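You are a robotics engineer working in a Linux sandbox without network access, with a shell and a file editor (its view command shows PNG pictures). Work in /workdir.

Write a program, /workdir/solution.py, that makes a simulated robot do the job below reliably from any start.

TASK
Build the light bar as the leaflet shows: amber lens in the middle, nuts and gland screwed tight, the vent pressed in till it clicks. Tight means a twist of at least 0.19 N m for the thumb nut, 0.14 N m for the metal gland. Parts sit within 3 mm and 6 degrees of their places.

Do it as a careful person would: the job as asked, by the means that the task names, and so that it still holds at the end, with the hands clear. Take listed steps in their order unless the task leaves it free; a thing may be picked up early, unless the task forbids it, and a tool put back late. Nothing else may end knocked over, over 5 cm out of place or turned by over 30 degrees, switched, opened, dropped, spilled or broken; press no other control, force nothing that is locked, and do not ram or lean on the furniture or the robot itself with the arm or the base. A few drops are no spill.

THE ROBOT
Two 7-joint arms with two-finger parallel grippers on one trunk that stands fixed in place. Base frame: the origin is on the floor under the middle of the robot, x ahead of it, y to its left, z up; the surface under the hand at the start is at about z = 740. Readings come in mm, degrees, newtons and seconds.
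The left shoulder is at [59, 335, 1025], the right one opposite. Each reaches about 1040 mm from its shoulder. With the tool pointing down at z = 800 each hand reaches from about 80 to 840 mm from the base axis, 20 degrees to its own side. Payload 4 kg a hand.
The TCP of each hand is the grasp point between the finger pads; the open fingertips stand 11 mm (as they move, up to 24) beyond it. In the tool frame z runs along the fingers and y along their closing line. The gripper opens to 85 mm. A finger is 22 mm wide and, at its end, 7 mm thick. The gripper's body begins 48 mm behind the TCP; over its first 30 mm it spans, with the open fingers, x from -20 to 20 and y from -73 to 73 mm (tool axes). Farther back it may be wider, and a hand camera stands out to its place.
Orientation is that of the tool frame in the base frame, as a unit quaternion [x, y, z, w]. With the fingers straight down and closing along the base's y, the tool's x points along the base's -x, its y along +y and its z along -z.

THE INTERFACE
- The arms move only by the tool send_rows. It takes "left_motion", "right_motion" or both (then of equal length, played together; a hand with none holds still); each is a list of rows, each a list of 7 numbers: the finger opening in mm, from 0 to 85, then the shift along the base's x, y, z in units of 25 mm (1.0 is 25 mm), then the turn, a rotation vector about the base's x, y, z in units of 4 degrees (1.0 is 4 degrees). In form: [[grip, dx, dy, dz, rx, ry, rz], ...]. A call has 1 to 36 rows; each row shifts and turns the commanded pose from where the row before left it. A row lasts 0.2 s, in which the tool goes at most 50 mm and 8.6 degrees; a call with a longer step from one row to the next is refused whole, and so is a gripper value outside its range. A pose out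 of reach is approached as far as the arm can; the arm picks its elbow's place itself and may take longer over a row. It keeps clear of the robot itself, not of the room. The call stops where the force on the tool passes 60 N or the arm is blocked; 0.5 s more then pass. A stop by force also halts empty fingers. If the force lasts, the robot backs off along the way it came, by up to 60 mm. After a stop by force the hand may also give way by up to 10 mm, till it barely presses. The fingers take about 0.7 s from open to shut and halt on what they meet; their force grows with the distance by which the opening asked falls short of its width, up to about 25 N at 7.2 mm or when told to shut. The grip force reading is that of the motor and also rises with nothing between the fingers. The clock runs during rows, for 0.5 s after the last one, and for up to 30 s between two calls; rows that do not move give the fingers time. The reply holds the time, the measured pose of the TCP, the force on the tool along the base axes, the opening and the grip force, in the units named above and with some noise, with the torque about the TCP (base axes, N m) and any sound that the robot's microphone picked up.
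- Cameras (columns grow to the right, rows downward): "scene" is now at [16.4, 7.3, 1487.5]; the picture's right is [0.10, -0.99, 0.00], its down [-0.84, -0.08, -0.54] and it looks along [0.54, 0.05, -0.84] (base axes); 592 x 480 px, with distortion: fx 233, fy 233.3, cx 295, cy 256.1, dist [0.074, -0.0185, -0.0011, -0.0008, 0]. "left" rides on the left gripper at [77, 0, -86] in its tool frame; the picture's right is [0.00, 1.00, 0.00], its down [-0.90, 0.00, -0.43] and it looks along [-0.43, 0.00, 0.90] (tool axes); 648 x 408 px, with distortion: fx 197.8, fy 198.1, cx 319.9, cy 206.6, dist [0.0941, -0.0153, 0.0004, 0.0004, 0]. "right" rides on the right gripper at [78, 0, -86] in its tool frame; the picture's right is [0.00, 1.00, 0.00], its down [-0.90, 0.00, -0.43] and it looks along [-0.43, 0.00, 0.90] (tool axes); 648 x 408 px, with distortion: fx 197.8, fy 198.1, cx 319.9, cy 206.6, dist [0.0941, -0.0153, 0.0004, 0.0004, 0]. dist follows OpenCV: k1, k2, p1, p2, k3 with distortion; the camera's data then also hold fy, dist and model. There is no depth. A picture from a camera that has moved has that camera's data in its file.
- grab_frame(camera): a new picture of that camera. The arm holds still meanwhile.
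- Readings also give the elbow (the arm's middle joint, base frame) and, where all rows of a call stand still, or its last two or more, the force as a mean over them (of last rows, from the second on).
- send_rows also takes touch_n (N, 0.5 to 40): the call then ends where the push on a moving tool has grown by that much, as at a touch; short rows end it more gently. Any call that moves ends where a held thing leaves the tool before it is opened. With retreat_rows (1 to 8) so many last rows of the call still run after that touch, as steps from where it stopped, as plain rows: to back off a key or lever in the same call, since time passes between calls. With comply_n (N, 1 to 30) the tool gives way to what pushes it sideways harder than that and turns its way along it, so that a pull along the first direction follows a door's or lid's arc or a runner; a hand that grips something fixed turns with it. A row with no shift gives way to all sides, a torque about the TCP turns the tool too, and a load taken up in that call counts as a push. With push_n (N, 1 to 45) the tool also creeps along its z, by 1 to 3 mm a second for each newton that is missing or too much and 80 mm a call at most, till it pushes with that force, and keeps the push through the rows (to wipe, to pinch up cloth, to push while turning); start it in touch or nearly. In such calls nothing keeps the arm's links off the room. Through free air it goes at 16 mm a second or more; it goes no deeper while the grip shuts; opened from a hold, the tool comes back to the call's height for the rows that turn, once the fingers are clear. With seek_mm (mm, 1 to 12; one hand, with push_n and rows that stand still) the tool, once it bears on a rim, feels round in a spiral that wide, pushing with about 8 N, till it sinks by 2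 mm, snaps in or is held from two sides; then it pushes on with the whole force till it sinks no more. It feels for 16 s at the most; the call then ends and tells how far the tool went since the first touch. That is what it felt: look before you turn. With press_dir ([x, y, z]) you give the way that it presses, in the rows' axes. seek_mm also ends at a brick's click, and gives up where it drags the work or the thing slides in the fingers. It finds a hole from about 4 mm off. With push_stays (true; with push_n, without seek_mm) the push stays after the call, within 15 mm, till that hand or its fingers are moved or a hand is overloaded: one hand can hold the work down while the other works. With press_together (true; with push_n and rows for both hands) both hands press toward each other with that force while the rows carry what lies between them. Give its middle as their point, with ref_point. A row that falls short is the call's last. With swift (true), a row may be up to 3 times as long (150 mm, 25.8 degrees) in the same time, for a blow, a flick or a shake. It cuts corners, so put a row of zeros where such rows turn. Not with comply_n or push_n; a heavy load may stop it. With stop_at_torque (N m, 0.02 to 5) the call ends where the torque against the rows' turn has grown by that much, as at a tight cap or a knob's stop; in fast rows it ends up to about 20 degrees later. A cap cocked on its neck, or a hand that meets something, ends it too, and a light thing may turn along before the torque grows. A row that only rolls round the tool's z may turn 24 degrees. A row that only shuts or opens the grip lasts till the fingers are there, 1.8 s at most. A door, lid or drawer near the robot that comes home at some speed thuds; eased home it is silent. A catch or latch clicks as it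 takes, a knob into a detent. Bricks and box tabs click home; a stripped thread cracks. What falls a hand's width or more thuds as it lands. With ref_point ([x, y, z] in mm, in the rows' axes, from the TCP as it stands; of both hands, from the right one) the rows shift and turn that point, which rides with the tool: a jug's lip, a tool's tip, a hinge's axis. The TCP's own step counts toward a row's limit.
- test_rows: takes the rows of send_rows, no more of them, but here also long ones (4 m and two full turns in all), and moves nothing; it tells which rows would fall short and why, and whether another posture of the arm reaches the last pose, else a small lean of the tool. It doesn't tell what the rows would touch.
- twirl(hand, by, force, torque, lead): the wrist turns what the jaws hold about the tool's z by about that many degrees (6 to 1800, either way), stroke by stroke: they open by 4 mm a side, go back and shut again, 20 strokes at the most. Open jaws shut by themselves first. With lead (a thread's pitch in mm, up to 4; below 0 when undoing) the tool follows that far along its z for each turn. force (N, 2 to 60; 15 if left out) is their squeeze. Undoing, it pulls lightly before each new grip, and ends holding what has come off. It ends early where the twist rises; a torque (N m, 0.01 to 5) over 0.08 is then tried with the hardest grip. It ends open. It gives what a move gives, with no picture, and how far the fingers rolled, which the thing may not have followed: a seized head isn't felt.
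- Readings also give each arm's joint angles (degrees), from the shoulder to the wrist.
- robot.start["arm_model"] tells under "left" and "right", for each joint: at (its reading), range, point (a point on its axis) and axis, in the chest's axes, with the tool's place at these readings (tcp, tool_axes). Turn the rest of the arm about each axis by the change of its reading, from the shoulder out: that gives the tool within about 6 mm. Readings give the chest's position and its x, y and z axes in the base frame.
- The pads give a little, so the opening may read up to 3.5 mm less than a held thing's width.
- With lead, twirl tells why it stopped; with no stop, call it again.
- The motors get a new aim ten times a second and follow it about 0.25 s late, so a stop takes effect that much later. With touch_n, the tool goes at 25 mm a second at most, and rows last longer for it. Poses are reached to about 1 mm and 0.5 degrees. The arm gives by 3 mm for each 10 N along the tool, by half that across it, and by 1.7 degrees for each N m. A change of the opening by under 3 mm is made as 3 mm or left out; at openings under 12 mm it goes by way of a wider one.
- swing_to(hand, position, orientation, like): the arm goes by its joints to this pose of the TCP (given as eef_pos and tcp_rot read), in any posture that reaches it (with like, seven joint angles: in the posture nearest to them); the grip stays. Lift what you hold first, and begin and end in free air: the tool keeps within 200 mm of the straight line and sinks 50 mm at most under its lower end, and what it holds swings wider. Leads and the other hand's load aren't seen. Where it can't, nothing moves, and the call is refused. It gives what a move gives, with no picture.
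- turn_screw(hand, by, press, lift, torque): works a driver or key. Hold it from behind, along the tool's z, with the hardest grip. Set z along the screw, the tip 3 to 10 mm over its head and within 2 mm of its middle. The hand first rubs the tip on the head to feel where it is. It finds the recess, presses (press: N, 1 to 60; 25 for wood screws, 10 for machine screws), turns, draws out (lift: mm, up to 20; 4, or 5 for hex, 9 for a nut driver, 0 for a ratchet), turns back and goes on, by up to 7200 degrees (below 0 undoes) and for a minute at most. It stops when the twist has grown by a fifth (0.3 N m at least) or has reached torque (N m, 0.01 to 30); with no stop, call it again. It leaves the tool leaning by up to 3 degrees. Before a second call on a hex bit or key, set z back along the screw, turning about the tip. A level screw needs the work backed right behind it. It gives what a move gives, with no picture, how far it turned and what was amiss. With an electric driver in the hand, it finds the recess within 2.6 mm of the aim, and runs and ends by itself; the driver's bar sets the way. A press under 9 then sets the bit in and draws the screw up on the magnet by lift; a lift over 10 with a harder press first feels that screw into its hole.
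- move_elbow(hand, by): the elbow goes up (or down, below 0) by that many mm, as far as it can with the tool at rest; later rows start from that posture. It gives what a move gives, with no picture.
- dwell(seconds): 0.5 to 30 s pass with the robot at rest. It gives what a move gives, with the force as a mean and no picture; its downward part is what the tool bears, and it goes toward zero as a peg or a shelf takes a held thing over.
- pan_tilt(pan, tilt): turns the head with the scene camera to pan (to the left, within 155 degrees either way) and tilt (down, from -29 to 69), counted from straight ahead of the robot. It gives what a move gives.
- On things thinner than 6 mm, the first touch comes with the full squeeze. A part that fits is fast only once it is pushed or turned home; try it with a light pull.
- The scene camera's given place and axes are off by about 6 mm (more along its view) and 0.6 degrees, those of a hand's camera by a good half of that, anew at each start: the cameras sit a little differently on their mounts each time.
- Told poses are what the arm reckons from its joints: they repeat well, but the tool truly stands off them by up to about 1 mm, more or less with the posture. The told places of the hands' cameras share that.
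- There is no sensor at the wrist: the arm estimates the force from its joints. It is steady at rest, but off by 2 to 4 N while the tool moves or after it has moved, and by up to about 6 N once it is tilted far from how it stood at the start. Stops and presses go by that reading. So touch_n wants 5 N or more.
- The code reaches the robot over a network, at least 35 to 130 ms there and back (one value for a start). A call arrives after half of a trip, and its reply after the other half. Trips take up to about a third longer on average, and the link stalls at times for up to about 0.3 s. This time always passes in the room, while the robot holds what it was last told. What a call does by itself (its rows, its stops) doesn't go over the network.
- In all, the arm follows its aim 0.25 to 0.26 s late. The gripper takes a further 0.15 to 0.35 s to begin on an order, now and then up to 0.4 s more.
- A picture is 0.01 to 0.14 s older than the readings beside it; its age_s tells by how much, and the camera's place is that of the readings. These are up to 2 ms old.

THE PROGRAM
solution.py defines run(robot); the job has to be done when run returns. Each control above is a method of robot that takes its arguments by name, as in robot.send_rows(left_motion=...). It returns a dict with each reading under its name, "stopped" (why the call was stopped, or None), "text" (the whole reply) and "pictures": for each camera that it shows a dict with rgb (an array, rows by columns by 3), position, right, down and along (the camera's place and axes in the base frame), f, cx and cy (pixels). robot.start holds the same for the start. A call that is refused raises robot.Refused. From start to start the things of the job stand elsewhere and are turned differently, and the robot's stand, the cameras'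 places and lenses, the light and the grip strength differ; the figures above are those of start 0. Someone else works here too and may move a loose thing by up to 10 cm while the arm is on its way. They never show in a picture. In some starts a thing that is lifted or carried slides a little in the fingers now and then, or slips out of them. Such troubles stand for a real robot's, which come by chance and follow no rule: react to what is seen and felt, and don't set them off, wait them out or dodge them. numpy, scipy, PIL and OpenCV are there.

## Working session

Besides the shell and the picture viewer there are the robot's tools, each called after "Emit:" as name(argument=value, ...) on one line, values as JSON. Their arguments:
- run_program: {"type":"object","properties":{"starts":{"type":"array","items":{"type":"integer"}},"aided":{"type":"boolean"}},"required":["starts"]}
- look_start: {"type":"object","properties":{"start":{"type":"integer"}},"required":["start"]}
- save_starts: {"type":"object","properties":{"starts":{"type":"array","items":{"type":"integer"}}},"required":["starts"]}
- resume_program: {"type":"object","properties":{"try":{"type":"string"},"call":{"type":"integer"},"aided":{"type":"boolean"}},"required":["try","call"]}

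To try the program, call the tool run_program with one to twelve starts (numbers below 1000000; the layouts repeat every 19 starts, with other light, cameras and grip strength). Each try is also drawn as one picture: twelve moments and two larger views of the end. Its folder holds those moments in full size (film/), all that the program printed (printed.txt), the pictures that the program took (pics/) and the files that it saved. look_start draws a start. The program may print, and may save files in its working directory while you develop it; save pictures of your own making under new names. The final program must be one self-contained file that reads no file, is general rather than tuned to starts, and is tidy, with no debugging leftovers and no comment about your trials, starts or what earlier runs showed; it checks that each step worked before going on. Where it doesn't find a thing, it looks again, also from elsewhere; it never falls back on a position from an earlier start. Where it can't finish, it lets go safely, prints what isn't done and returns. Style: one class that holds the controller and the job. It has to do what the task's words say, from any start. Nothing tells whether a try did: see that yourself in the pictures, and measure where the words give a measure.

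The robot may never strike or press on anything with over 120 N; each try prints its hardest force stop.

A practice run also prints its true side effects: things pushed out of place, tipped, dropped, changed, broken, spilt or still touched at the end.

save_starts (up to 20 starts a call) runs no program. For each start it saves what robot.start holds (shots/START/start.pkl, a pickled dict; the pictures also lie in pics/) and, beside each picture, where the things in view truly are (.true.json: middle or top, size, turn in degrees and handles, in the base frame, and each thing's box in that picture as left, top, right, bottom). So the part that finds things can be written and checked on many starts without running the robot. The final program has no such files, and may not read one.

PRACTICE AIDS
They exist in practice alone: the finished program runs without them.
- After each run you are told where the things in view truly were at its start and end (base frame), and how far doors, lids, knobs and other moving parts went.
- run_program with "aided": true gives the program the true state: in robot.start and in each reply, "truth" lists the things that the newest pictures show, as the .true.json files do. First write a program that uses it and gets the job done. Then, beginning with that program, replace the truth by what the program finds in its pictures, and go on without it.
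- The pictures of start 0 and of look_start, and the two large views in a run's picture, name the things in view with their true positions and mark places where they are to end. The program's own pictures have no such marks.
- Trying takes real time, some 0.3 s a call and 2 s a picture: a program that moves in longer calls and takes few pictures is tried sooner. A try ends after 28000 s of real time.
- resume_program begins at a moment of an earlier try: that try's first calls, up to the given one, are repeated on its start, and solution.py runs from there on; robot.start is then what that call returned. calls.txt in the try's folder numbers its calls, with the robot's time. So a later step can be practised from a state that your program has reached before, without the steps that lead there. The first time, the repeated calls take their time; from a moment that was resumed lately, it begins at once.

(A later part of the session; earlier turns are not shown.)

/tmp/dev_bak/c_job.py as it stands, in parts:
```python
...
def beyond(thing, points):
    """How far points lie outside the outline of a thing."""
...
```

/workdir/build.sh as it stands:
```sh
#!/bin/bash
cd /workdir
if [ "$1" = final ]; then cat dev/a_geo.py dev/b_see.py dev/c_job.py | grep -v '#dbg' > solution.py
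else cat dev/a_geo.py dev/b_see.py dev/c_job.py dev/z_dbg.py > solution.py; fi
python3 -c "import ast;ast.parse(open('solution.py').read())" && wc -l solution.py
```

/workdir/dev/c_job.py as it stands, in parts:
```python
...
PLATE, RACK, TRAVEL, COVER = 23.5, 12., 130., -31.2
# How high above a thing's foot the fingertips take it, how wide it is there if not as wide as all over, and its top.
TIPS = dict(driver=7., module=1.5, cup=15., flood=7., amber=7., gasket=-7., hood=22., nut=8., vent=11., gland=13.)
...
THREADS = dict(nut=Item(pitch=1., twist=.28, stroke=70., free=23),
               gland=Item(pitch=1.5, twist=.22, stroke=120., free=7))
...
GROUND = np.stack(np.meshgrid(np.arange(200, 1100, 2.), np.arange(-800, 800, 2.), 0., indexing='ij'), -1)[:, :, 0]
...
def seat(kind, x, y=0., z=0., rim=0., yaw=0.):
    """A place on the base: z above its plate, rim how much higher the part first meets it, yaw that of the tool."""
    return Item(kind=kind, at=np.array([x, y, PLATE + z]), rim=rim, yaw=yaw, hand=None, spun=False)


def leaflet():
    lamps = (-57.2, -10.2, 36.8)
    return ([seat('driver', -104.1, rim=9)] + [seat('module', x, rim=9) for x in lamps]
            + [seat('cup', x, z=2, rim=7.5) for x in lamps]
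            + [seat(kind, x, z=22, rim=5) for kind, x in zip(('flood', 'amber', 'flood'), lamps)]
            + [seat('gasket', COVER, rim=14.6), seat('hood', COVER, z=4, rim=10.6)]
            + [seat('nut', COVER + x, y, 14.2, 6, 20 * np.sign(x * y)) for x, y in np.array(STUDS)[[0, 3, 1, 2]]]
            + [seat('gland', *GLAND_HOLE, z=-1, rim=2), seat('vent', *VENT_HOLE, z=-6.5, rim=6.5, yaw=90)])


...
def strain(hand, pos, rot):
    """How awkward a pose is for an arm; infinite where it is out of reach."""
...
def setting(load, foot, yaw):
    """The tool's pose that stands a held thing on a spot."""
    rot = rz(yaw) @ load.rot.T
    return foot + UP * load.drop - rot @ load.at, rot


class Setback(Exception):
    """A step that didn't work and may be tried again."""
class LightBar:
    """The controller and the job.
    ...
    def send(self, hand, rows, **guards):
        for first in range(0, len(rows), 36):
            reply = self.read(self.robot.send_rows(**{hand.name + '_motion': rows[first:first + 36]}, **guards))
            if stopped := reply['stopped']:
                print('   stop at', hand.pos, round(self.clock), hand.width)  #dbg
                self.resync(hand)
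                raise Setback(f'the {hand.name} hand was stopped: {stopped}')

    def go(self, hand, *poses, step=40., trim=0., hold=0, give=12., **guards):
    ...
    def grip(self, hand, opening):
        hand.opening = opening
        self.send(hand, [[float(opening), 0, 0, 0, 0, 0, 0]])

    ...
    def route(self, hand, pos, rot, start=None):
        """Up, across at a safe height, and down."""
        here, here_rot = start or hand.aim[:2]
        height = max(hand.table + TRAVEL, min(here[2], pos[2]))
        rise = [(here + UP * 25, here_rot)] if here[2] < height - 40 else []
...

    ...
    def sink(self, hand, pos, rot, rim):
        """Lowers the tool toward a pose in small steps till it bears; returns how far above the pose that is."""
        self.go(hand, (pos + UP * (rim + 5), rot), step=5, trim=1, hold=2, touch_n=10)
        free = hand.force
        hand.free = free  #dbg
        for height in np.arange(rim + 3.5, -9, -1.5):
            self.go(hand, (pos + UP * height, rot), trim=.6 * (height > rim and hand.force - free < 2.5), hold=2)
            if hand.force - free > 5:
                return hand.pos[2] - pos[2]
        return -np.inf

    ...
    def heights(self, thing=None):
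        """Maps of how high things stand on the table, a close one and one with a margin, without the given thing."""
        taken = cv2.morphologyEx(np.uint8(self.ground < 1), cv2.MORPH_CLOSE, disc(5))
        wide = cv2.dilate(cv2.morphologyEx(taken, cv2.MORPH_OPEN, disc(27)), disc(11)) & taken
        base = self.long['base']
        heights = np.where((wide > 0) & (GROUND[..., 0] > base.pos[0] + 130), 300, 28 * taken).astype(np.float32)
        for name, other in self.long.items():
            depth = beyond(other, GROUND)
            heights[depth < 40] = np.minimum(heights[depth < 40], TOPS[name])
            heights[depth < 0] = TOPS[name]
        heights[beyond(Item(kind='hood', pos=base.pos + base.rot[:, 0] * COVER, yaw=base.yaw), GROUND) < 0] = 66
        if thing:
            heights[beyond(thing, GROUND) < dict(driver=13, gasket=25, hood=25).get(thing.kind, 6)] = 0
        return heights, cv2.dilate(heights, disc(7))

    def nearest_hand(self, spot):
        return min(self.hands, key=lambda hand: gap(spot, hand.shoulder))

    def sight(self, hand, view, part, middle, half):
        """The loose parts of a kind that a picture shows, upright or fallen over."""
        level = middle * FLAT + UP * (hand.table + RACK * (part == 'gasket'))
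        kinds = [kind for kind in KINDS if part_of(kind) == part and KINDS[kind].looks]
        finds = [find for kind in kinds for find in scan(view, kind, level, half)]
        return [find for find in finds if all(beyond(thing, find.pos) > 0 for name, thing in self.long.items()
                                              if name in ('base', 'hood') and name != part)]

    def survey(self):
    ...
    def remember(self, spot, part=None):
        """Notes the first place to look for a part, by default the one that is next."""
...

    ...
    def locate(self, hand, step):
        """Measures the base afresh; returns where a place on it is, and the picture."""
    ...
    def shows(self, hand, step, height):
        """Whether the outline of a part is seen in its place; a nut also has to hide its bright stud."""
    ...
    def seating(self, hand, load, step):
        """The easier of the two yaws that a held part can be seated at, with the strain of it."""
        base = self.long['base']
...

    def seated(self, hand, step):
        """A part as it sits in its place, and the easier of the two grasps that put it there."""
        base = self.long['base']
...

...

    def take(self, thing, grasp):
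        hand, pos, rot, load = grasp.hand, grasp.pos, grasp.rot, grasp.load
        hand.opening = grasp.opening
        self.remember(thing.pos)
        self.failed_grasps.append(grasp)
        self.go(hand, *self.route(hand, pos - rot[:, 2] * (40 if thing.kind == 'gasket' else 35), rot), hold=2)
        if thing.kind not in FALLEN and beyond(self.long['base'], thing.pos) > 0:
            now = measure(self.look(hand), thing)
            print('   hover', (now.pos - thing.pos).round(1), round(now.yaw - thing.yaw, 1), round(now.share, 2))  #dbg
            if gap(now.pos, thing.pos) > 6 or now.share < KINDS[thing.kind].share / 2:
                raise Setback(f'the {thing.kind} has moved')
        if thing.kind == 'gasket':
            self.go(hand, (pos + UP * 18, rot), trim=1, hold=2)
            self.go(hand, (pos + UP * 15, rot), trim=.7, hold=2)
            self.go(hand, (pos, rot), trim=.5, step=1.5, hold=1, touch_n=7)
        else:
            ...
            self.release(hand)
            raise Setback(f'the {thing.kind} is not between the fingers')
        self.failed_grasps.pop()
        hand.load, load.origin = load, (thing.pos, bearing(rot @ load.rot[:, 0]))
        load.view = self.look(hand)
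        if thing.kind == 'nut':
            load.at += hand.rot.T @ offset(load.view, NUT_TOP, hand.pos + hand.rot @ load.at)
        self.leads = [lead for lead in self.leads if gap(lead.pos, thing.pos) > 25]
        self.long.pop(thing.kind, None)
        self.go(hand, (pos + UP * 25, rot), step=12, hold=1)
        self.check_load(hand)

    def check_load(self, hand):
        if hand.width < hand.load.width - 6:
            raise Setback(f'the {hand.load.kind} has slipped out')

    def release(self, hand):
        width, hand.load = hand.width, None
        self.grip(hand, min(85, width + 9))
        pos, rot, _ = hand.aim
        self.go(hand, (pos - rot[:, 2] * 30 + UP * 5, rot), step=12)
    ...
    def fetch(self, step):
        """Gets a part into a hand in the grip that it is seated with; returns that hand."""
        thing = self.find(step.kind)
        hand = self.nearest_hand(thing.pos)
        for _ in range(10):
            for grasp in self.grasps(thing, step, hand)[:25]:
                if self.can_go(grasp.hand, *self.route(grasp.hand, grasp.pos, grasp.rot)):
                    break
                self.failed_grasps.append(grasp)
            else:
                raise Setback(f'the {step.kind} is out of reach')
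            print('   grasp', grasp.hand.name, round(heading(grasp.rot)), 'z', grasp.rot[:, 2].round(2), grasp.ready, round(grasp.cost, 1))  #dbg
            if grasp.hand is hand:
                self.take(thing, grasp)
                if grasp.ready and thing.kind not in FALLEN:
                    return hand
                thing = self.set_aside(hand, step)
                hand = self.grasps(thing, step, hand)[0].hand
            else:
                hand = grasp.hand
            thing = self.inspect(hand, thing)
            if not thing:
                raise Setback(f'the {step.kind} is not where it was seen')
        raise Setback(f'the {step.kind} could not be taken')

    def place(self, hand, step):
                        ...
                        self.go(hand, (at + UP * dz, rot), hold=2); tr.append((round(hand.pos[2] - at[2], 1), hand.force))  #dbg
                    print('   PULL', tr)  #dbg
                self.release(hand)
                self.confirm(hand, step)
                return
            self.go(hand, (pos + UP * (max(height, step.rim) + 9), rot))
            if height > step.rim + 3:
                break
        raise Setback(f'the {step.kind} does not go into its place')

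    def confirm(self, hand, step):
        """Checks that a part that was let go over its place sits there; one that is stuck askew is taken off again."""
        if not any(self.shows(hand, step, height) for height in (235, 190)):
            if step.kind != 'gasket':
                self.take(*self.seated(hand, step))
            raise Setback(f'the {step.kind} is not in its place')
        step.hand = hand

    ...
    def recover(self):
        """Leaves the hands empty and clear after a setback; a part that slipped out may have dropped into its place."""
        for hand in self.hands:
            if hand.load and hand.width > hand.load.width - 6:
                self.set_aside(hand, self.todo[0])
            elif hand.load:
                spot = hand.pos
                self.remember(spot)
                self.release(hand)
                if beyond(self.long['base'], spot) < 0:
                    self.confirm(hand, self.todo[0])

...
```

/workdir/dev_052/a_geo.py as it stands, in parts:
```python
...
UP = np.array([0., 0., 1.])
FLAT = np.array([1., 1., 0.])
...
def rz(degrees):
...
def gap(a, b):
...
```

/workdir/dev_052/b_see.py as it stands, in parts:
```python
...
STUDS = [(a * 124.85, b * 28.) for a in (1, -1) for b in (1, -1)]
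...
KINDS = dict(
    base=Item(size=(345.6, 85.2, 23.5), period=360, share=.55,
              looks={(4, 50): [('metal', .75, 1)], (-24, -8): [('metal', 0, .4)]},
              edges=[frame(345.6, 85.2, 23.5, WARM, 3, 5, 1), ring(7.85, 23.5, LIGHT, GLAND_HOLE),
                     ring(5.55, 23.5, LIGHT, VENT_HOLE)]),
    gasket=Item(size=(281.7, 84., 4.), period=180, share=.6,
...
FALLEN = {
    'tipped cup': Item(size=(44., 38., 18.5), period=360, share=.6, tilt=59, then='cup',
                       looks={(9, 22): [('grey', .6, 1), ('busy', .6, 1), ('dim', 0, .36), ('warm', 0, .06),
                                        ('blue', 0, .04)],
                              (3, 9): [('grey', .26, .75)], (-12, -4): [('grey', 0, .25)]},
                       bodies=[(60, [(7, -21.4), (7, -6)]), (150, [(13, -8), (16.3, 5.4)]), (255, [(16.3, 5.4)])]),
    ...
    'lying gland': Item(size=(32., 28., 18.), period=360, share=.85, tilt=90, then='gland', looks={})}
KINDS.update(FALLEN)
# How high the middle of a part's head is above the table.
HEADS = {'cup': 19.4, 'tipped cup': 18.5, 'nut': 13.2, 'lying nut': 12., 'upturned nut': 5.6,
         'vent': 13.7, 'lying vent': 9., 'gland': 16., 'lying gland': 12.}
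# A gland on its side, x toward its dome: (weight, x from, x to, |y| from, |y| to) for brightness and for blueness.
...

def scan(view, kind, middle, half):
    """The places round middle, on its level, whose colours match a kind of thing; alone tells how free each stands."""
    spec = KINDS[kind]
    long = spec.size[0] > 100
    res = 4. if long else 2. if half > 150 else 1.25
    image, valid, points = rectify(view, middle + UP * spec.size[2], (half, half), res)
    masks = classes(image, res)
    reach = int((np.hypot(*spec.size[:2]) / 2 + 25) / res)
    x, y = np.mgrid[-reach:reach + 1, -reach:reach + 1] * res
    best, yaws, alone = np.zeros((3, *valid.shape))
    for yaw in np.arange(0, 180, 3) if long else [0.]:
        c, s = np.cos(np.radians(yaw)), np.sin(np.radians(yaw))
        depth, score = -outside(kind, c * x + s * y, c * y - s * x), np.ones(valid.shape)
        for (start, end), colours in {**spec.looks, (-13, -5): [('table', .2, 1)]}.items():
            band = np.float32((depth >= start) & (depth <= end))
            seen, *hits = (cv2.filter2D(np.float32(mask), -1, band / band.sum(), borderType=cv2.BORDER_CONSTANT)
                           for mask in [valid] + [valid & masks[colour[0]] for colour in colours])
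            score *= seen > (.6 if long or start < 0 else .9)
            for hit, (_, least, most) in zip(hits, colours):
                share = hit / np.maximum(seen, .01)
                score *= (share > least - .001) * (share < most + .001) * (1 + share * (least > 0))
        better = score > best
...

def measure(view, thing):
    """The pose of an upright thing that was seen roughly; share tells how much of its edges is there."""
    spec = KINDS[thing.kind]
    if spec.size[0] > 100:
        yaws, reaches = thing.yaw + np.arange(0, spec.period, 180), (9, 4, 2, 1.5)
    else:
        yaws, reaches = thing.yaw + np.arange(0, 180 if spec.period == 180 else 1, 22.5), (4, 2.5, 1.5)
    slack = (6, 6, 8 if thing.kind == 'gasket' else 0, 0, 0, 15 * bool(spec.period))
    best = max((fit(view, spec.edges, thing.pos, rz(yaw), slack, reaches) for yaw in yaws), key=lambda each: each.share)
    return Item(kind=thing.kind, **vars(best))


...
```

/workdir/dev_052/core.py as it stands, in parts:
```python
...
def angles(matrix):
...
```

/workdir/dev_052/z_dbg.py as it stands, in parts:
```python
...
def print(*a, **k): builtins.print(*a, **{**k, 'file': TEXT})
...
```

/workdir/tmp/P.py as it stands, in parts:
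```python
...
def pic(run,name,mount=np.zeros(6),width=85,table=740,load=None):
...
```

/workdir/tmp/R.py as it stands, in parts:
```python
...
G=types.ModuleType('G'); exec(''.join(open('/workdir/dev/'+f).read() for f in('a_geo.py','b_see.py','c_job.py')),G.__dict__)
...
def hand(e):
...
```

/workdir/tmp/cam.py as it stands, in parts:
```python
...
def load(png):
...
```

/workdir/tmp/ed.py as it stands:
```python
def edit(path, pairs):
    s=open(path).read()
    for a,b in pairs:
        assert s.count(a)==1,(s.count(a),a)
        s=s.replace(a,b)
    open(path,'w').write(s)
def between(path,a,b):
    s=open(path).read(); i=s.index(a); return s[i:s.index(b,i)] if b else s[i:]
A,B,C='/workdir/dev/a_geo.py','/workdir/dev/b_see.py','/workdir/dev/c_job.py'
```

Emit:
run_program(starts=[1,5,9,12])

```text
start 1: the program ran to its end; ended at 822 s after 514 calls; force stops 0; side effects: none; picture: runs/054_start1/film.png
truly, at the start (base frame, mm): finned lamp base middle [514.0, -127.0, 759.0], turned -87.0 degrees; potted driver middle [462.0, 346.0, 751.0], turned 51.0 degrees; led module middle [407.0, 222.0, 744.0], turned -4.0 degrees; reflector cup middle [568.0, 207.0, 752.0], turned 96.0 degrees; flood lens middle [677.0, 226.0, 749.0], turned -121.0 degrees; led module middle [445.0, 126.0, 744.0], turned -180.0 degrees; reflector cup middle [637.0, 41.0, 752.0], turned 87.0 degrees; amber lens middle [495.0, 231.0, 749.0], turned 41.0 degrees; led module middle [364.0, 142.0, 744.0], turned -47.0 degrees; reflector cup middle [345.0, 305.0, 752.0], turned -13.0 degrees; flood lens middle [623.0, 136.0, 749.0], turned 79.0 degrees; lamp gasket middle [389.0, -68.0, 754.0], turned -87.0 degrees; lamp hood middle [646.0, -220.0, 761.0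], turned -89.0 degrees; thumb nut middle [382.0, -331.0, 749.0], turned -141.0 degrees; thumb nut middle [486.0, -478.0, 749.0], turned 0.0 degrees; thumb nut middle [393.0, -471.0, 749.0], turned 167.0 degrees
truly, at the end (base frame, mm): finned lamp base middle [513.0, -128.0, 759.0], turned -86.0 degrees; potted driver middle [462.0, 346.0, 751.0], turned 51.0 degrees; led module middle [407.0, 222.0, 744.0], turned -4.0 degrees; reflector cup middle [568.0, 207.0, 752.0], turned 96.0 degrees; flood lens middle [677.0, 226.0, 749.0], turned -121.0 degrees; led module middle [445.0, 126.0, 744.0], turned -180.0 degrees; reflector cup middle [637.0, 41.0, 752.0], turned 87.0 degrees; amber lens middle [495.0, 231.0, 749.0], turned 41.0 degrees; led module middle [364.0, 142.0, 744.0], turned -47.0 degrees; reflector cup middle [345.0, 305.0, 752.0], turned -13.0 degrees; flood lens middle [623.0, 136.0, 749.0], turned 79.0 degrees; lamp gasket middle [511.0, -97.0, 766.0], turned -86.0 degrees; lamp hood middle [511.0, -98.0, 789.0], turned -86.0 degrees; thumb nut middle [491.0, -224.0, 787.0], turned -61.0 degrees; thumb nut middle [476.0, 26.0, 787.0], turned 127.0 degrees; thumb nut middle [547.0, -220.0, 787.0], turned 116.0 degrees
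1 setbacks; The light bar is built.

start 5: the program ran to its end; ended at 951 s after 673 calls; force stops 0; side effects: none; picture: runs/054_start5/film.png
truly, at the start (base frame, mm): finned lamp base middle [613.0, 21.0, 759.0], turned -92.0 degrees; potted driver middle [698.0, 276.0, 751.0], turned -107.0 degrees; led module middle [560.0, 346.0, 744.0], turned 169.0 degrees; reflector cup middle [805.0, 274.0, 752.0], turned 1.0 degrees; flood lens middle [562.0, 497.0, 749.0], turned -116.0 degrees; led module middle [458.0, 413.0, 744.0], turned -130.0 degrees; reflector cup middle [546.0, 268.0, 752.0], turned 89.0 degrees; amber lens middle [727.0, 444.0, 749.0], turned 13.0 degrees; led module middle [898.0, 193.0, 744.0], turned -158.0 degrees; reflector cup middle [457.0, 180.0, 752.0], turned 104.0 degrees; flood lens middle [633.0, 247.0, 749.0], turned -85.0 degrees; lamp gasket middle [494.0, -4.0, 754.0], turned -94.0 degrees; lamp hood middle [727.0, 26.0, 761.0], turned -93.0 degrees; thumb nut middle [763.0, -172.0, 749.0], turned 158.0 degrees; thumb nut middle [446.0, -227.0, 749.0], turned -25.0 degrees; thumb nut middle [755.0, -253.0, 749.0], turned -62.0 degrees
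truly, at the end (base frame, mm): finned lamp base middle [614.0, 22.0, 759.0], turned -92.0 degrees; potted driver middle [698.0, 276.0, 751.0], turned -107.0 degrees; led module middle [560.0, 346.0, 744.0], turned 169.0 degrees; reflector cup middle [805.0, 274.0, 752.0], turned 1.0 degrees; flood lens middle [562.0, 497.0, 749.0], turned -116.0 degrees; led module middle [458.0, 413.0, 744.0], turned -130.0 degrees; reflector cup middle [546.0, 268.0, 752.0], turned 89.0 degrees; amber lens middle [727.0, 444.0, 749.0], turned 13.0 degrees; led module middle [898.0, 193.0, 744.0], turned -158.0 degrees; reflector cup middle [457.0, 180.0, 752.0], turned 104.0 degrees; flood lens middle [633.0, 247.0, 749.0], turned -85.0 degrees; lamp gasket middle [615.0, 53.0, 766.0], turned 87.0 degrees; lamp hood middle [615.0, 53.0, 789.0], turned -93.0 degrees; thumb nut middle [582.0, -71.0, 787.0], turned -134.0 degrees; thumb nut middle [638.0, -73.0, 787.0], turned 81.0 degrees; thumb nut middle [648.0, 176.0, 787.0], turned 22.0 degrees
5 setbacks; The light bar is built.

start 9: the program ran to its end; ended at 737 s after 496 calls; force stops 0; side effects: none; picture: runs/054_start9/film.png
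truly, at the start (base frame, mm): finned lamp base middle [595.0, 71.0, 759.0], turned -89.0 degrees; potted driver middle [677.0, 499.0, 751.0], turned -60.0 degrees; led module middle [473.0, 313.0, 744.0], turned 179.0 degrees; reflector cup middle [839.0, 318.0, 752.0], turned 91.0 degrees; flood lens middle [507.0, 487.0, 749.0], turned 82.0 degrees; led module middle [668.0, 373.0, 744.0], turned 140.0 degrees; reflector cup middle [400.0, 373.0, 752.0], turned 85.0 degrees; amber lens middle [662.0, 605.0, 749.0], turned -100.0 degrees; led module middle [479.0, 387.0, 744.0], turned -150.0 degrees; reflector cup middle [542.0, 555.0, 752.0], turned 14.0 degrees; flood lens middle [563.0, 330.0, 749.0], turned 62.0 degrees; lamp gasket middle [466.0, 88.0, 754.0], turned -87.0 degrees; lamp hood middle [715.0, 136.0, 761.0], turned -89.0 degrees; thumb nut middle [424.0, -167.0, 749.0], turned 57.0 degrees; thumb nut middle [733.0, -146.0, 749.0], turned -171.0 degrees; thumb nut middle [685.0, -84.0, 749.0], turned 34.0 degrees
truly, at the end (base frame, mm): finned lamp base middle [596.0, 72.0, 759.0], turned -89.0 degrees; potted driver middle [677.0, 499.0, 751.0], turned -60.0 degrees; led module middle [473.0, 313.0, 744.0], turned 179.0 degrees; reflector cup middle [839.0, 318.0, 752.0], turned 91.0 degrees; flood lens middle [507.0, 487.0, 749.0], turned 82.0 degrees; led module middle [668.0, 373.0, 744.0], turned 140.0 degrees; reflector cup middle [400.0, 373.0, 752.0], turned 85.0 degrees; amber lens middle [662.0, 605.0, 749.0], turned -100.0 degrees; led module middle [479.0, 387.0, 744.0], turned -150.0 degrees; reflector cup middle [542.0, 555.0, 752.0], turned 14.0 degrees; flood lens middle [563.0, 330.0, 749.0], turned 62.0 degrees; lamp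 gasket middle [596.0, 103.0, 766.0], turned -89.0 degrees; lamp hood middle [596.0, 103.0, 789.0], turned -89.0 degrees; thumb nut middle [625.0, -22.0, 787.0], turned 137.0 degrees; thumb nut middle [569.0, -22.0, 787.0], turned -115.0 degrees; thumb nut middle [567.0, 228.0, 787.0], turned 25.0 degrees
0 setbacks; The light bar is built.

start 12: the program ran to its end; ended at 694 s after 461 calls; force stops 0; side effects: none; picture: runs/054_start12/film.png
truly, at the start (base frame, mm): finned lamp base middle [516.0, 51.0, 759.0], turned -90.0 degrees; potted driver middle [522.0, 380.0, 751.0], turned -168.0 degrees; led module middle [355.0, 540.0, 744.0], turned 95.0 degrees; reflector cup middle [554.0, 454.0, 752.0], turned -94.0 degrees; flood lens middle [451.0, 347.0, 749.0], turned 128.0 degrees; led module middle [440.0, 412.0, 744.0], turned -13.0 degrees; reflector cup middle [625.0, 448.0, 752.0], turned 10.0 degrees; amber lens middle [371.0, 374.0, 749.0], turned 57.0 degrees; led module middle [363.0, 273.0, 744.0], turned -129.0 degrees; reflector cup middle [435.0, 491.0, 752.0], turned 104.0 degrees; flood lens middle [649.0, 241.0, 749.0], turned 73.0 degrees; lamp gasket middle [395.0, 50.0, 754.0], turned -90.0 degrees; lamp hood middle [661.0, 40.0, 761.0], turned 93.0 degrees; thumb nut middle [443.0, -199.0, 749.0], turned 123.0 degrees; thumb nut middle [322.0, -59.0, 749.0], turned -59.0 degrees; thumb nut middle [625.0, -156.0, 749.0], turned 107.0 degrees
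truly, at the end (base frame, mm): finned lamp base middle [514.0, 52.0, 759.0], turned -90.0 degrees; potted driver middle [522.0, 380.0, 751.0], turned -168.0 degrees; led module middle [355.0, 540.0, 744.0], turned 95.0 degrees; reflector cup middle [554.0, 454.0, 752.0], turned -94.0 degrees; flood lens middle [451.0, 347.0, 749.0], turned 128.0 degrees; led module middle [440.0, 412.0, 744.0], turned -13.0 degrees; reflector cup middle [625.0, 448.0, 752.0], turned 10.0 degrees; amber lens middle [371.0, 374.0, 749.0], turned 57.0 degrees; led module middle [363.0, 273.0, 744.0], turned -129.0 degrees; reflector cup middle [435.0, 491.0, 752.0], turned 104.0 degrees; flood lens middle [649.0, 241.0, 749.0], turned 73.0 degrees; lamp gasket middle [513.0, 83.0, 766.0], turned -90.0 degrees; lamp hood middle [513.0, 83.0, 789.0], turned 90.0 degrees; thumb nut middle [485.0, 207.0, 787.0], turned -159.0 degrees; thumb nut middle [541.0, 208.0, 787.0], turned 9.0 degrees; thumb nut middle [486.0, -43.0, 787.0], turned 162.0 degrees
1 setbacks; The light bar is built.
```

```bash
cd /workdir && cp tmp/final_052.py solution.py; for f in runs/054_*/dev.txt; do echo "== $f"; sed -n '/STEP nut/,$p' $f | grep -E "STEP|inject|seat |PULL|confirm|Setback" | sed -E 's/ err .*//; s/\[[0-9]+ shows\]//' | cut -c1-110; done
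```

```text
== runs/054_start1/dev.txt
STEP nut [93.65 28.  ] 246
   seat (0, 0) 0.0
   PULL [-2.3, 4.7, (2.5, -2.7), (4.4, -1.8), (6.4, -1.1), (-0.4, -0.8)]
      confirm [0.1 0. ] 0.62
STEP nut [-156.05  -28.  ] 292
   inject [-2.38  0.6   0.  ]
   seat (0, 0) 1.8
   PULL [-1.8, 4.5, (0.5, -4.1), (4.0, -2.4), (5.9, -2.2), (0.4, -2.1)]
      confirm [-1.5 -0.1] 0.9
STEP nut [ 93.65 -28.  ] 337
   seat (0, 0) 0.3
   PULL [0.4, 8.0, (2.2, -1.4), (3.9, -2.1), (6.0, -1.7), (-0.1, -0.8)]
      confirm [ 0.5 -0.3] 0.71
STEP nut [-156.05   28.  ] 383
   inject [1.94 2.1  0.  ]
   seat (0, 0) 0.6
   PULL [-0.8, 4.9, (1.7, -0.3), (3.9, -0.5), (5.9, -0.3), (0.5, -1.1)]
      confirm [-0.  -0.3] 0.38
      confirm [-0.3  0.7] 0.1
Setback: the nut is not between the fingers
   seat (0, 0) -0.2
   PULL [1.9, 8.7, (2.4, 0.1), (4.1, -0.5), (6.1, -1.0), (0.1, 3.0)]
      confirm [1.1 0.9] 0.86
STEP gland [146.7  20.1] 650
   seat (0, 0) -0.1
   PULL [-1.2, 6.8, (2.1, -2.8), (3.8, -3.0), (5.7, -3.5), (0.0, -3.7)]
      confirm [ 0.7 -0.2] 1.0
== runs/054_start12/dev.txt
STEP nut [93.65 28.  ] 263
   inject [-2.21  0.79  0.  ]
   seat (0, 0) 1.7
   PULL [-0.1, 5.2, (0.1, -6.4), (2.0, -7.2), (3.7, -6.8), (0.1, 0.2)]
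      confirm [-0.7  0.3] 0.61
STEP nut [-156.05  -28.  ] 311
   inject [2.84 0.44 0.  ]
   seat (0, 0) 0.4
   PULL [1.0, 6.5, (1.9, -1.3), (4.2, -1.9), (6.1, -1.9), (0.2, -0.6)]
      confirm [ 1.5 -0.8] 0.36
      confirm [-0.5 -0.7] 0.18
   [50 take:held]Setback: the nut is not in its place
   seat (0, 0) -0.6
   PULL [1.8, 7.9, (2.6, -3.5), (4.3, -2.0), (6.4, -1.6), (0.1, -0.8)]
      confirm [-0.2  0.6] 0.86
STEP nut [ 93.65 -28.  ] 448
   seat (0, 0) -0.0
   PULL [-2.4, 5.8, (2.3, 1.5), (3.9, 0.0), (6.1, -0.3), (0.0, -1.4)]
      confirm [0.4 0.2] 0.74
STEP nut [-156.05   28.  ] 491
   seat (0, 0) 2.1
   PULL [-0.5, 6.5, (1.8, -0.1), (3.8, -0.1), (5.7, 0.2), (0.4, 0.7)]
      confirm [-2.   0.4] 0.77
STEP gland [146.7  20.1] 580
   seat (0, 0) -0.2
   PULL [-1.2, 5.2, (2.5, -1.6), (4.2, -0.3), (6.1, -0.6), (0.0, -1.0)]
      confirm [-0.6 -0.2] 1.0
== runs/054_start5/dev.txt
STEP nut [93.65 28.  ] 304
   inject [-1.49  2.01  0.  ]
   seat (0, 0) -0.1
   PULL [0.3, 7.2, (2.4, 0.5), (4.1, 0.6), (6.2, 1.3), (0.2, 0.5)]
      confirm [-0.3 -0.8] 0.25
      confirm [-0.2  0.1] 0.25
   [49 take:held]Setback: the nut is not in its place
   seat (0, 0) -0.4
   PULL [0.8, 8.1, (2.4, 0.2), (4.1, 0.9), (6.1, 0.8), (0.1, 1.2)]
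      confirm [-0.3  0.5] 0.67
STEP nut [-156.05  -28.  ] 435
Setback: the nut has moved
   seat (0, 0) -0.8
   PULL [-0.6, 6.1, (2.4, -1.0), (4.2, -1.7), (6.1, -1.5), (-0.1, 0.2)]
      confirm [-0.7  0.2] 0.9
STEP nut [ 93.65 -28.  ] 548
   seat (0, 0) 0.3
   PULL [1.0, 6.7, (2.3, 0.1), (4.2, -1.1), (6.1, 0.4), (-0.3, 0.3)]
      confirm [-0.2 -0. ] 0.7
STEP nut [-156.05   28.  ] 638
   inject [-1.58  0.5   0.  ]
   seat (0, 0) 1.0
   PULL [-0.1, 7.2, (2.7, -0.3), (4.0, -0.5), (5.9, -1.2), (0.0, 0.5)]
      confirm [0.4 0.3] 0.32
      confirm [-0.1  0.4] 0.29
   [93 take:held]Setback: the nut is not in its place
   seat (0, 0) -0.5
   PULL [1.6, 8.1, (2.6, 1.3), (4.1, 0.9), (6.0, 0.5), (-0.1, -0.1)]
      confirm [0.6 0.8] 0.68
STEP gland [146.7  20.1] 802
   seat (0, 0) -0.1
   PULL [0.7, 5.8, (2.8, -0.9), (4.5, -0.4), (6.0, 0.4), (-0.2, 1.2)]
      confirm [0.4 0.3] 1.0
== runs/054_start9/dev.txt
STEP nut [93.65 28.  ] 231
   inject [1.09 1.51 0.  ]
   seat (0, 0) -0.6
   PULL [-0.5, 4.6, (2.1, -1.9), (4.2, -2.0), (6.0, -1.3), (0.0, -0.7)]
      confirm [0.5 1.1] 0.74
STEP nut [-156.05  -28.  ] 279
   inject [ 2.48 -1.09  0.  ]
   seat (0, 0) 0.1
   PULL [1.0, 6.8, (2.8, 0.6), (4.4, -0.1), (6.1, -0.8), (-0.4, -1.1)]
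      confirm [2.5 0.9] 0.95
STEP nut [ 93.65 -28.  ] 359
   seat (0, 0) -0.0
   PULL [-2.1, 3.0, (2.4, -1.9), (4.1, -2.8), (6.2, -2.8), (0.1, 1.7)]
      confirm [-1.1  0.5] 0.78
STEP nut [-156.05   28.  ] 405
   seat (0, 0) -0.4
   PULL [2.7, 8.2, (2.3, -0.4), (3.8, -0.6), (6.0, -0.5), (0.0, 1.2)]
      confirm [0.3 0.5] 0.73
STEP gland [146.7  20.1] 623
   seat (0, 0) -0.5
   PULL [-2.0, 6.1, (2.4, -0.7), (4.3, -1.5), (6.1, -2.3), (0.0, -0.3)]
      confirm [-0.1  0.2] 1.0
```

```bash
cd /workdir && cp dev_052/c_job.py dev/c_job.py && python3 - <<'E'
import sys; sys.path.insert(0,'tmp')
from ed import *
edit(B,[("""def measure(view, thing):
    \"\"\"The pose of an upright thing that was seen roughly; share tells how much of its edges is there.\"\"\"
""","""def measure(view, thing):
    \"\"\"The pose of an upright thing that was seen roughly; share tells how much of its edges is there.

    A stray, which has dropped onto the base, may lie aslant on a pin or on another part.
    \"\"\"
"""),
("""    slack = (6, 6, 8 if thing.kind == 'gasket' else 0, 0, 0, 15 * bool(spec.period))
""","""    stray = getattr(thing, 'stray', False)
    slack = (6, 6, 8 * (stray or thing.kind == 'gasket'), 15 * stray, 15 * stray, 15 * bool(spec.period))
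""")])
edit(C,[
("""        return [find for find in finds if all(beyond(thing, find.pos) > 0 for name, thing in self.long.items()
                                              if name in ('base', 'hood') and name != part)]
""","""        finds = [find for find in finds if all(beyond(thing, find.pos) > 0 for name, thing in self.long.items()
                                               if name in ('base', 'hood') and name != part)]
        if part in ('driver', 'module') and 'base' in self.long:
            finds += [Item(kind=part, pos=find.pos, yaw=0., alone=.5, stray=True)
                      for find in scan(view, part, level + UP * PLATE, half)
                      if self.on_base(find.pos) and all(gap(find.pos, other.pos) > 12 for other in self.fitted())]
        return finds
"""),
("""    def nearest_hand(self, spot):
""","""    def on_base(self, spot):
        return beyond(self.long['base'], spot) < 0

    def fitted(self):
        \"\"\"The parts that are in their places.\"\"\"
        base = self.long['base']
        return [Item(kind=step.kind, pos=base.pos + base.rot @ step.at, yaw=base.yaw)
                for step in leaflet()[:len(self.done)]]

    def nearest_hand(self, spot):
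"""),
("""        if thing:
            heights[beyond(thing, GROUND) < dict(""","""        if thing and self.on_base(thing.pos):
            heights[beyond(base, GROUND) < 0] = PLATE
            for x, y in PINS:
                heights[np.linalg.norm((GROUND - base.pos - base.rot @ (x, y, 0))[..., :2], axis=2) < 4] = PLATE + 9
            for other in self.fitted():
                heights[beyond(other, GROUND) < 0] = other.pos[2] - base.pos[2] + KINDS[other.kind].size[2]
        elif thing:
            heights[beyond(thing, GROUND) < dict("""),
("""# How high above a thing's foot the fingertips""","""# Where the lamps sit along the base, and the pins and studs that stand up from its plate.
LAMPS = (-57.2, -10.2, 36.8)
PINS = [(x + side, side) for x in LAMPS for side in (14, -14)] + [(COVER + x, y) for x, y in STUDS]
# How high above a thing's foot the fingertips"""),
("""    lamps = (-57.2, -10.2, 36.8)
    return ([seat('driver', -104.1, rim=9)] + [seat('module', x, rim=9) for x in lamps]
            + [seat('cup', x, z=2, rim=7.5) for x in lamps]
            + [seat(kind, x, z=22, rim=5) for kind, x in zip(('flood', 'amber', 'flood'), lamps)]""",
"""    return ([seat('driver', -104.1, rim=9)] + [seat('module', x, rim=9) for x in LAMPS]
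            + [seat('cup', x, z=2, rim=7.5) for x in LAMPS]
            + [seat(kind, x, z=22, rim=5) for kind, x in zip(('flood', 'amber', 'flood'), LAMPS)]"""),
("""        if thing.kind not in FALLEN and beyond(self.long['base'], thing.pos) > 0:
""","""        free = hand.force
        if thing.kind not in FALLEN and not self.on_base(thing.pos):
"""),
("""    def take(self, thing, grasp):
""","""    def take(self, thing, grasp):
        \"\"\"Grips a thing and lifts it; False, and it is left there, if a light pull shows it to be on its thread.\"\"\"
"""),
("""        self.long.pop(thing.kind, None)
        self.go(hand, (pos + UP * 25, rot), step=12, hold=1)
        self.check_load(hand)
""","""        self.long.pop(thing.kind, None)
        if thing.kind in THREADS and self.on_base(thing.pos):
            self.go(hand, (pos + UP * 6, rot), hold=2)
            print('   pull', round(free - hand.force, 1))  #dbg
            if free - hand.force > 4:
                self.go(hand, (pos, rot), hold=1)
                self.release(hand)
                return False
        self.go(hand, (pos + UP * 25, rot), step=12, hold=1)
        self.check_load(hand)
        return True
"""),
("""                if grasp.ready and thing.kind not in FALLEN:
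""","""                if grasp.ready and thing.kind not in FALLEN and not self.on_base(thing.pos):
"""),
("""        raise Setback(f'the {step.kind} does not go into its place')
""","""        self.remember(foot)
        raise Setback(f'the {step.kind} does not go into its place')
"""),
("""        if not any(self.shows(hand, step, height) for height in (235, 190)):
            if step.kind != 'gasket':
                self.take(*self.seated(hand, step))
            raise Setback(f'the {step.kind} is not in its place')
""","""        if not any(self.shows(hand, step, height) for height in (235, 190)):
            if step.kind == 'gasket' or self.take(*self.seated(hand, step)):
                raise Setback(f'the {step.kind} is not in its place')
"""),
("""                if beyond(self.long['base'], spot) < 0:
""","""                if self.on_base(spot):
"""),
])
E
cat > dev/z_plate.py <<'E'


_place = LightBar.place
def place(self, hand, step):
    if step.kind in DROPS and not getattr(step, 'dropped', 0):
        step.dropped = 1
        foot, view = self.locate(hand, step)
        pos, rot = setting(hand.load, foot + UP * (step.rim + 14), self.seating(hand, hand.load, step)[1])
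        base = self.long['base']
        side = base.rot @ [RNG.uniform(-25, 25), RNG.uniform(-35, 35), 0]
        pos, rot = pos * FLAT + side + UP * (hand.table + RNG.uniform(70, 140)), rz(RNG.uniform(-45, 45)) @ rot
        if strain(hand, pos, rot) == np.inf: rot = setting(hand.load, foot, self.seating(hand, hand.load, step)[1])[1]
        self.go(hand, *self.route(hand, pos, rot), hold=1)
        self.grip(hand, hand.width + 6); self.send(hand, [[float(hand.opening), 0, 0, 0, 0, 0, 0]] * 3)
        self.grip(hand, hand.load.width - 10)
        t = [(((np.array(t['centre']) - base.pos) @ base.rot).round(), t['tilt']) for t in self.robot.grab_frame(camera=hand.name).get('truth') or [] if step.kind in t['name'] and gap(t['centre'], hand.pos) < 120]
        print('LET GO', step.kind, step.at[0], t)
        raise Setback('LET GO')
    _place(self, hand, step)
LightBar.place = place
_build = LightBar.build
LightBar.build = lambda self, step: step.kind == 'gasket' or _build(self, step)
DROPS = ('driver', 'module')
ONLY = ('driver', 'module', 'gasket')
E
cd tmp && cat > t1.py <<'E'
from P import *
run='052_start117'
base=G.Item(kind='base',pos=np.array([0,0,740.]),yaw=0)
for n in ('224_left','227_left','238_right','242_right','258_left'):
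    v=pic(run,n)
    for f in G.scan(v,'module',np.array([620,-80,763.5]),130):
        f.stray=True; m=G.measure(v,f); f.stray=False; m0=G.measure(v,f)
        print(n,f.pos.round(),m.pos.round(1),round(m.yaw),G.angles(m.rot@G.rz(-m.yaw)).round(),round(m.share,2),round(m0.share,2))
E
python3 t1.py
```

```text
224_left [592. -97. 764.] [595.3 -97.3 765.4] 152 [ 1. -1.  0.] 0.96 0.96
224_left [646. -31. 763.] [642.9 -33.  770.4] 51 [4. 1. 0.] 0.28 0.29
227_left [591. -98. 764.] [595.  -97.8 765.3] 152 [ 1. -1.  0.] 1.0 1.0
227_left [646. -34. 763.] [644.3 -35.6 766.8] 45 [-9.  6.  0.] 0.29 0.21
238_right [599. -98. 764.] [600.7 -98.2 761. ] 152 [-0. -0.  0.] 1.0 0.95
242_right [599. -98. 764.] [600.8 -97.9 761.5] 152 [ 0. -0.  0.] 1.0 1.0
242_right [642. -29. 763.] [642.5 -26.9 763.5] 94 [-7.  1. -0.] 0.26 0.23
242_right [604. -33. 763.] [603.8 -33.5 768.3] 134 [-6.  1. -0.] 0.27 0.23
258_left [592. -92. 764.] [590.2 -87.8 768.8] -2 [-15.  -7.  -1.] 0.34 0.27
258_left [642. -31. 764.] [642.4 -30.4 765.9] 94 [-3. -2.  0.] 0.43 0.38
```

```bash
cd /workdir && python3 - <<'E'
import sys; sys.path.insert(0,'tmp')
from ed import *
edit(B,[("def scan(view, kind, middle, half):","def scan(view, kind, middle, half, looks=None):"),
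("{**spec.looks, (-13, -5)","{**(looks or spec.looks), (-13, -5)"),
("KINDS.update(FALLEN)\n","""KINDS.update(FALLEN)
# The looks of the parts that come to lie on the base's pale plate if they are dropped over it.
STRAYS = dict(driver=KINDS['driver'].looks, module={(14, 20): [('warm', .3, 1)], (2, 9): [('grey', .6, 1)]})
""")])
edit(C,[("if part in ('driver', 'module') and 'base' in self.long:","if part in STRAYS and 'base' in self.long:"),
("scan(view, part, level + UP * PLATE, half)","scan(view, part, level + UP * PLATE, half, STRAYS[part])")])
E
cd tmp; sed -i "s/763.5\]),130)/763.5]),130,G.STRAYS['module'])/" t1.py; python3 t1.py; grep -n "score \*= (share" ../dev/b_see.py; cd ..; ./build.sh; cat dev/z_plate.py >> solution.py
```

```text
224_left [595. -97. 763.] [595.3 -97.3 765.1] 152 [ 0. -1.  0.] 0.94 0.95
227_left [595. -98. 763.] [594.9 -97.9 765.1] 152 [ 0. -1.  0.] 1.0 1.0
238_right [600. -98. 763.] [600.7 -98.2 761. ] 152 [-0. -0. -0.] 1.0 0.95
242_right [601. -97. 763.] [600.9 -97.9 761.6] 152 [ 0. -0.  0.] 1.0 1.0
258_left [599. -94. 764.] [597.8 -93.9 768.3] 36 [-21. -10.   1.] 0.34 0.32
164:                score *= (share > least - .001) * (share < most + .001) * (1 + share * (least > 0))
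1305 solution.py
```

```bash
cd /workdir && python3 - <<'E'
import sys; sys.path.insert(0,'tmp')
from ed import *
edit(B,[("{**(looks or spec.looks), (-13, -5): [('table', .2, 1)]}.items()","(looks or {**spec.looks, (-13, -5): [('table', .2, 1)]}).items()")])
E
cd tmp; cat > t1.py <<'E'
from P import *
run='052_start117'
for kind,looks in (('module',G.STRAYS['module']),('module',G.KINDS['module'].looks),('driver',G.STRAYS['driver'])):
  print(kind,looks)
  for n in ('224_left','238_right','258_left','402_right','868_left'):
    v=pic(run,n)
    for f in G.scan(v,kind,np.array([620,-80,763.5]),130,looks):
        f.stray=True; m=G.measure(v,f)
        print('  ',n,f.pos.round(),m.pos.round(1),round(m.yaw),G.angles(m.rot@G.rz(-m.yaw)).round(),round(m.share,2))
E
python3 t1.py;  cd ..; ./build.sh; cat dev/z_plate.py >> solution.py
```

```text
module {(14, 20): [('warm', 0.3, 1)], (2, 9): [('grey', 0.6, 1)]}
   224_left [596. -97. 763.] [595.3 -97.3 765.2] 152 [ 0. -1.  0.] 0.95
   224_left [627. -35. 763.] [626.4 -33.8 764.7] 96 [0. 0. 0.] 0.86
   238_right [601. -97. 763.] [600.7 -98.2 761. ] 152 [-0. -0.  0.] 1.0
   238_right [623. -36. 763.] [623.5 -33.9 761.1] 96 [-0.  1. -0.] 0.93
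   258_left [625. -31. 764.] [626.6 -32.1 765.8] 97 [0. 0. 0.] 1.0
   258_left [603. -94. 764.] [604.4 -96.8 765. ] 152 [0. 0. 0.] 1.0
module {(2, 20): [('white', 0.45, 0.88), ('warm', 0.025, 0.25)]}
   224_left [618. -35. 763.] [620.3 -35.5 766.9] 7 [-8. -1. -0.] 0.27
   224_left [599. -88. 763.] [599.1 -88.7 763. ] 63 [-5.  7. -0.] 0.3
   224_left [645. -31. 764.] [643.  -32.6 769.4] 51 [5. 1. 0.] 0.35
   238_right [623. -35. 764.] [623.5 -33.9 761.1] 96 [-0.  1. -0.] 0.93
   238_right [601. -98. 764.] [600.7 -98.2 761. ] 152 [-0. -0.  0.] 1.0
   258_left [599. -94. 763.] [602.3 -94.9 763.1] -13 [-15.  -1.  -1.] 0.39
   258_left [628. -34. 764.] [627.9 -33.2 763.9] 97 [ 0. -0. -0.] 1.0
   402_right [608. -28. 763.] [607.6 -28.9 763.4] 113 [-6. 11. -0.] 0.28
   868_left [630. -16. 764.] [626.2 -18.6 763.9] 100 [ 2. 11.  0.] 0.62
driver {(5, 20): [('white', 0.45, 1)], (-3, 5): [('blue', 0.15, 1)]}
   224_left [621.  10. 764.] [620.6  12.9 764.9] 97 [0. 1. 0.] 1.0
   224_left [598.  -8. 764.] [606.6  -3.7 760.1] 9 [  6. -28.   0.] 0.4
   224_left [650.  11. 764.] [649.5   9.7 770.2] 97 [ 2. -5. -0.] 0.3
   224_left [642. -21. 764.] [642.4 -20.7 762.5] 40 [-4.  3.  0.] 0.18
   224_left [620. -25. 764.] [628.2 -28.9 757.9] 15 [-16. -19.  -3.] 0.31
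   238_right [619.   8. 764.] [618.2  13.8 759.9] 96 [0. 2. 0.] 1.0
   238_right [594. -10. 764.] [598.6  -5.8 750.7] -171 [ -9. -12.  -1.] 0.28
   238_right [590.  20. 764.] [589.6  20.8 765.4] 3 [ 1. -3.  0.] 0.2
   238_right [625. -26. 764.] [626.1 -25.9 762. ] 0 [-4. -2. -0.] 0.21
   258_left [621.  16. 764.] [621.   14.  766.1] 96 [-1. -0. -0.] 1.0
   402_right [613.  16. 764.] [611.9  15.6 765.5] 93 [-4.  2. -0.] 0.85
   402_right [598. -10. 764.] [598.8  -9.8 762.8] 9 [ 3.  4. -0.] 0.47
   868_left [622.  19. 764.] [621.4  18.1 765.9] 97 [1. 0. 0.] 0.96
1305 solution.py
```

```bash
cd /workdir && python3 - <<'E'
import sys; sys.path.insert(0,'tmp')
from ed import *
edit(B,[("STRAYS = dict(driver=KINDS['driver'].looks, module={(14, 20): [('warm', .3, 1)], (2, 9): [('grey', .6, 1)]})",
"""STRAYS = dict(driver={(9, 20): [('blue', 0, .1)], (-1, 6): [('blue', .3, 1)]},
              module={(14, 20): [('warm', .3, 1)], (2, 9): [('grey', .6, 1)]})""")])
E
cd tmp; sed -i "s/^for kind,looks in .*/for kind,looks in (('driver',G.STRAYS['driver']),):/" t1.py; python3 t1.py;  cd ..; ./build.sh; cat dev/z_plate.py >> solution.py
```

```text
driver {(9, 20): [('blue', 0, 0.1)], (-1, 6): [('blue', 0.3, 1)]}
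   224_left [621.   7. 764.] [620.1   3.6 765.3] 96 [-4.  5. -0.] 0.64
   238_right [618.   4. 764.] [615.1   4.6 765.1] 96 [-1. 10.  0.] 0.56
   258_left [619.  19. 764.] [619.9  14.9 767.6] 96 [-1.  0. -0.] 1.0
   258_left [601.  44. 764.] [601.3  45.4 762.9] 6 [-6.  2.  0.] 0.24
   258_left [590.  15. 764.] [592.2  12.8 768.1] 3 [-4. -1. -0.] 0.21
   402_right [612.  18. 764.] [611.5  16.  765.8] 93 [-4.  2. -0.] 0.85
   402_right [580.  22. 764.] [578.   21.6 762.4] -11 [-0. -5.  0.] 0.14
   868_left [621.  22. 764.] [619.6  20.8 768. ] 93 [-7.  1. -0.] 0.79
   868_left [592.  32. 764.] [589.9  31.6 762.1] 102 [ 5. -3. -0.] 0.26
   868_left [640.  44. 764.] [636.8  42.8 758.4] 100 [ 6. 10.  1.] 0.3
1306 solution.py
```

```bash
cd /workdir && python3 - <<'E'
import sys; sys.path.insert(0,'tmp')
from ed import *
edit(B,[("""STRAYS = dict(driver={(9, 20): [('blue', 0, .1)], (-1, 6): [('blue', .3, 1)]},
              module={(14, 20): [('warm', .3, 1)], (2, 9): [('grey', .6, 1)]})""",
"STRAYS = dict(driver=KINDS['driver'].looks, module={(14, 20): [('warm', .3, 1)], (2, 9): [('grey', .6, 1)]})")])
E
./build.sh; cat dev/z_plate.py >> solution.py
```

```text
1305 solution.py
```

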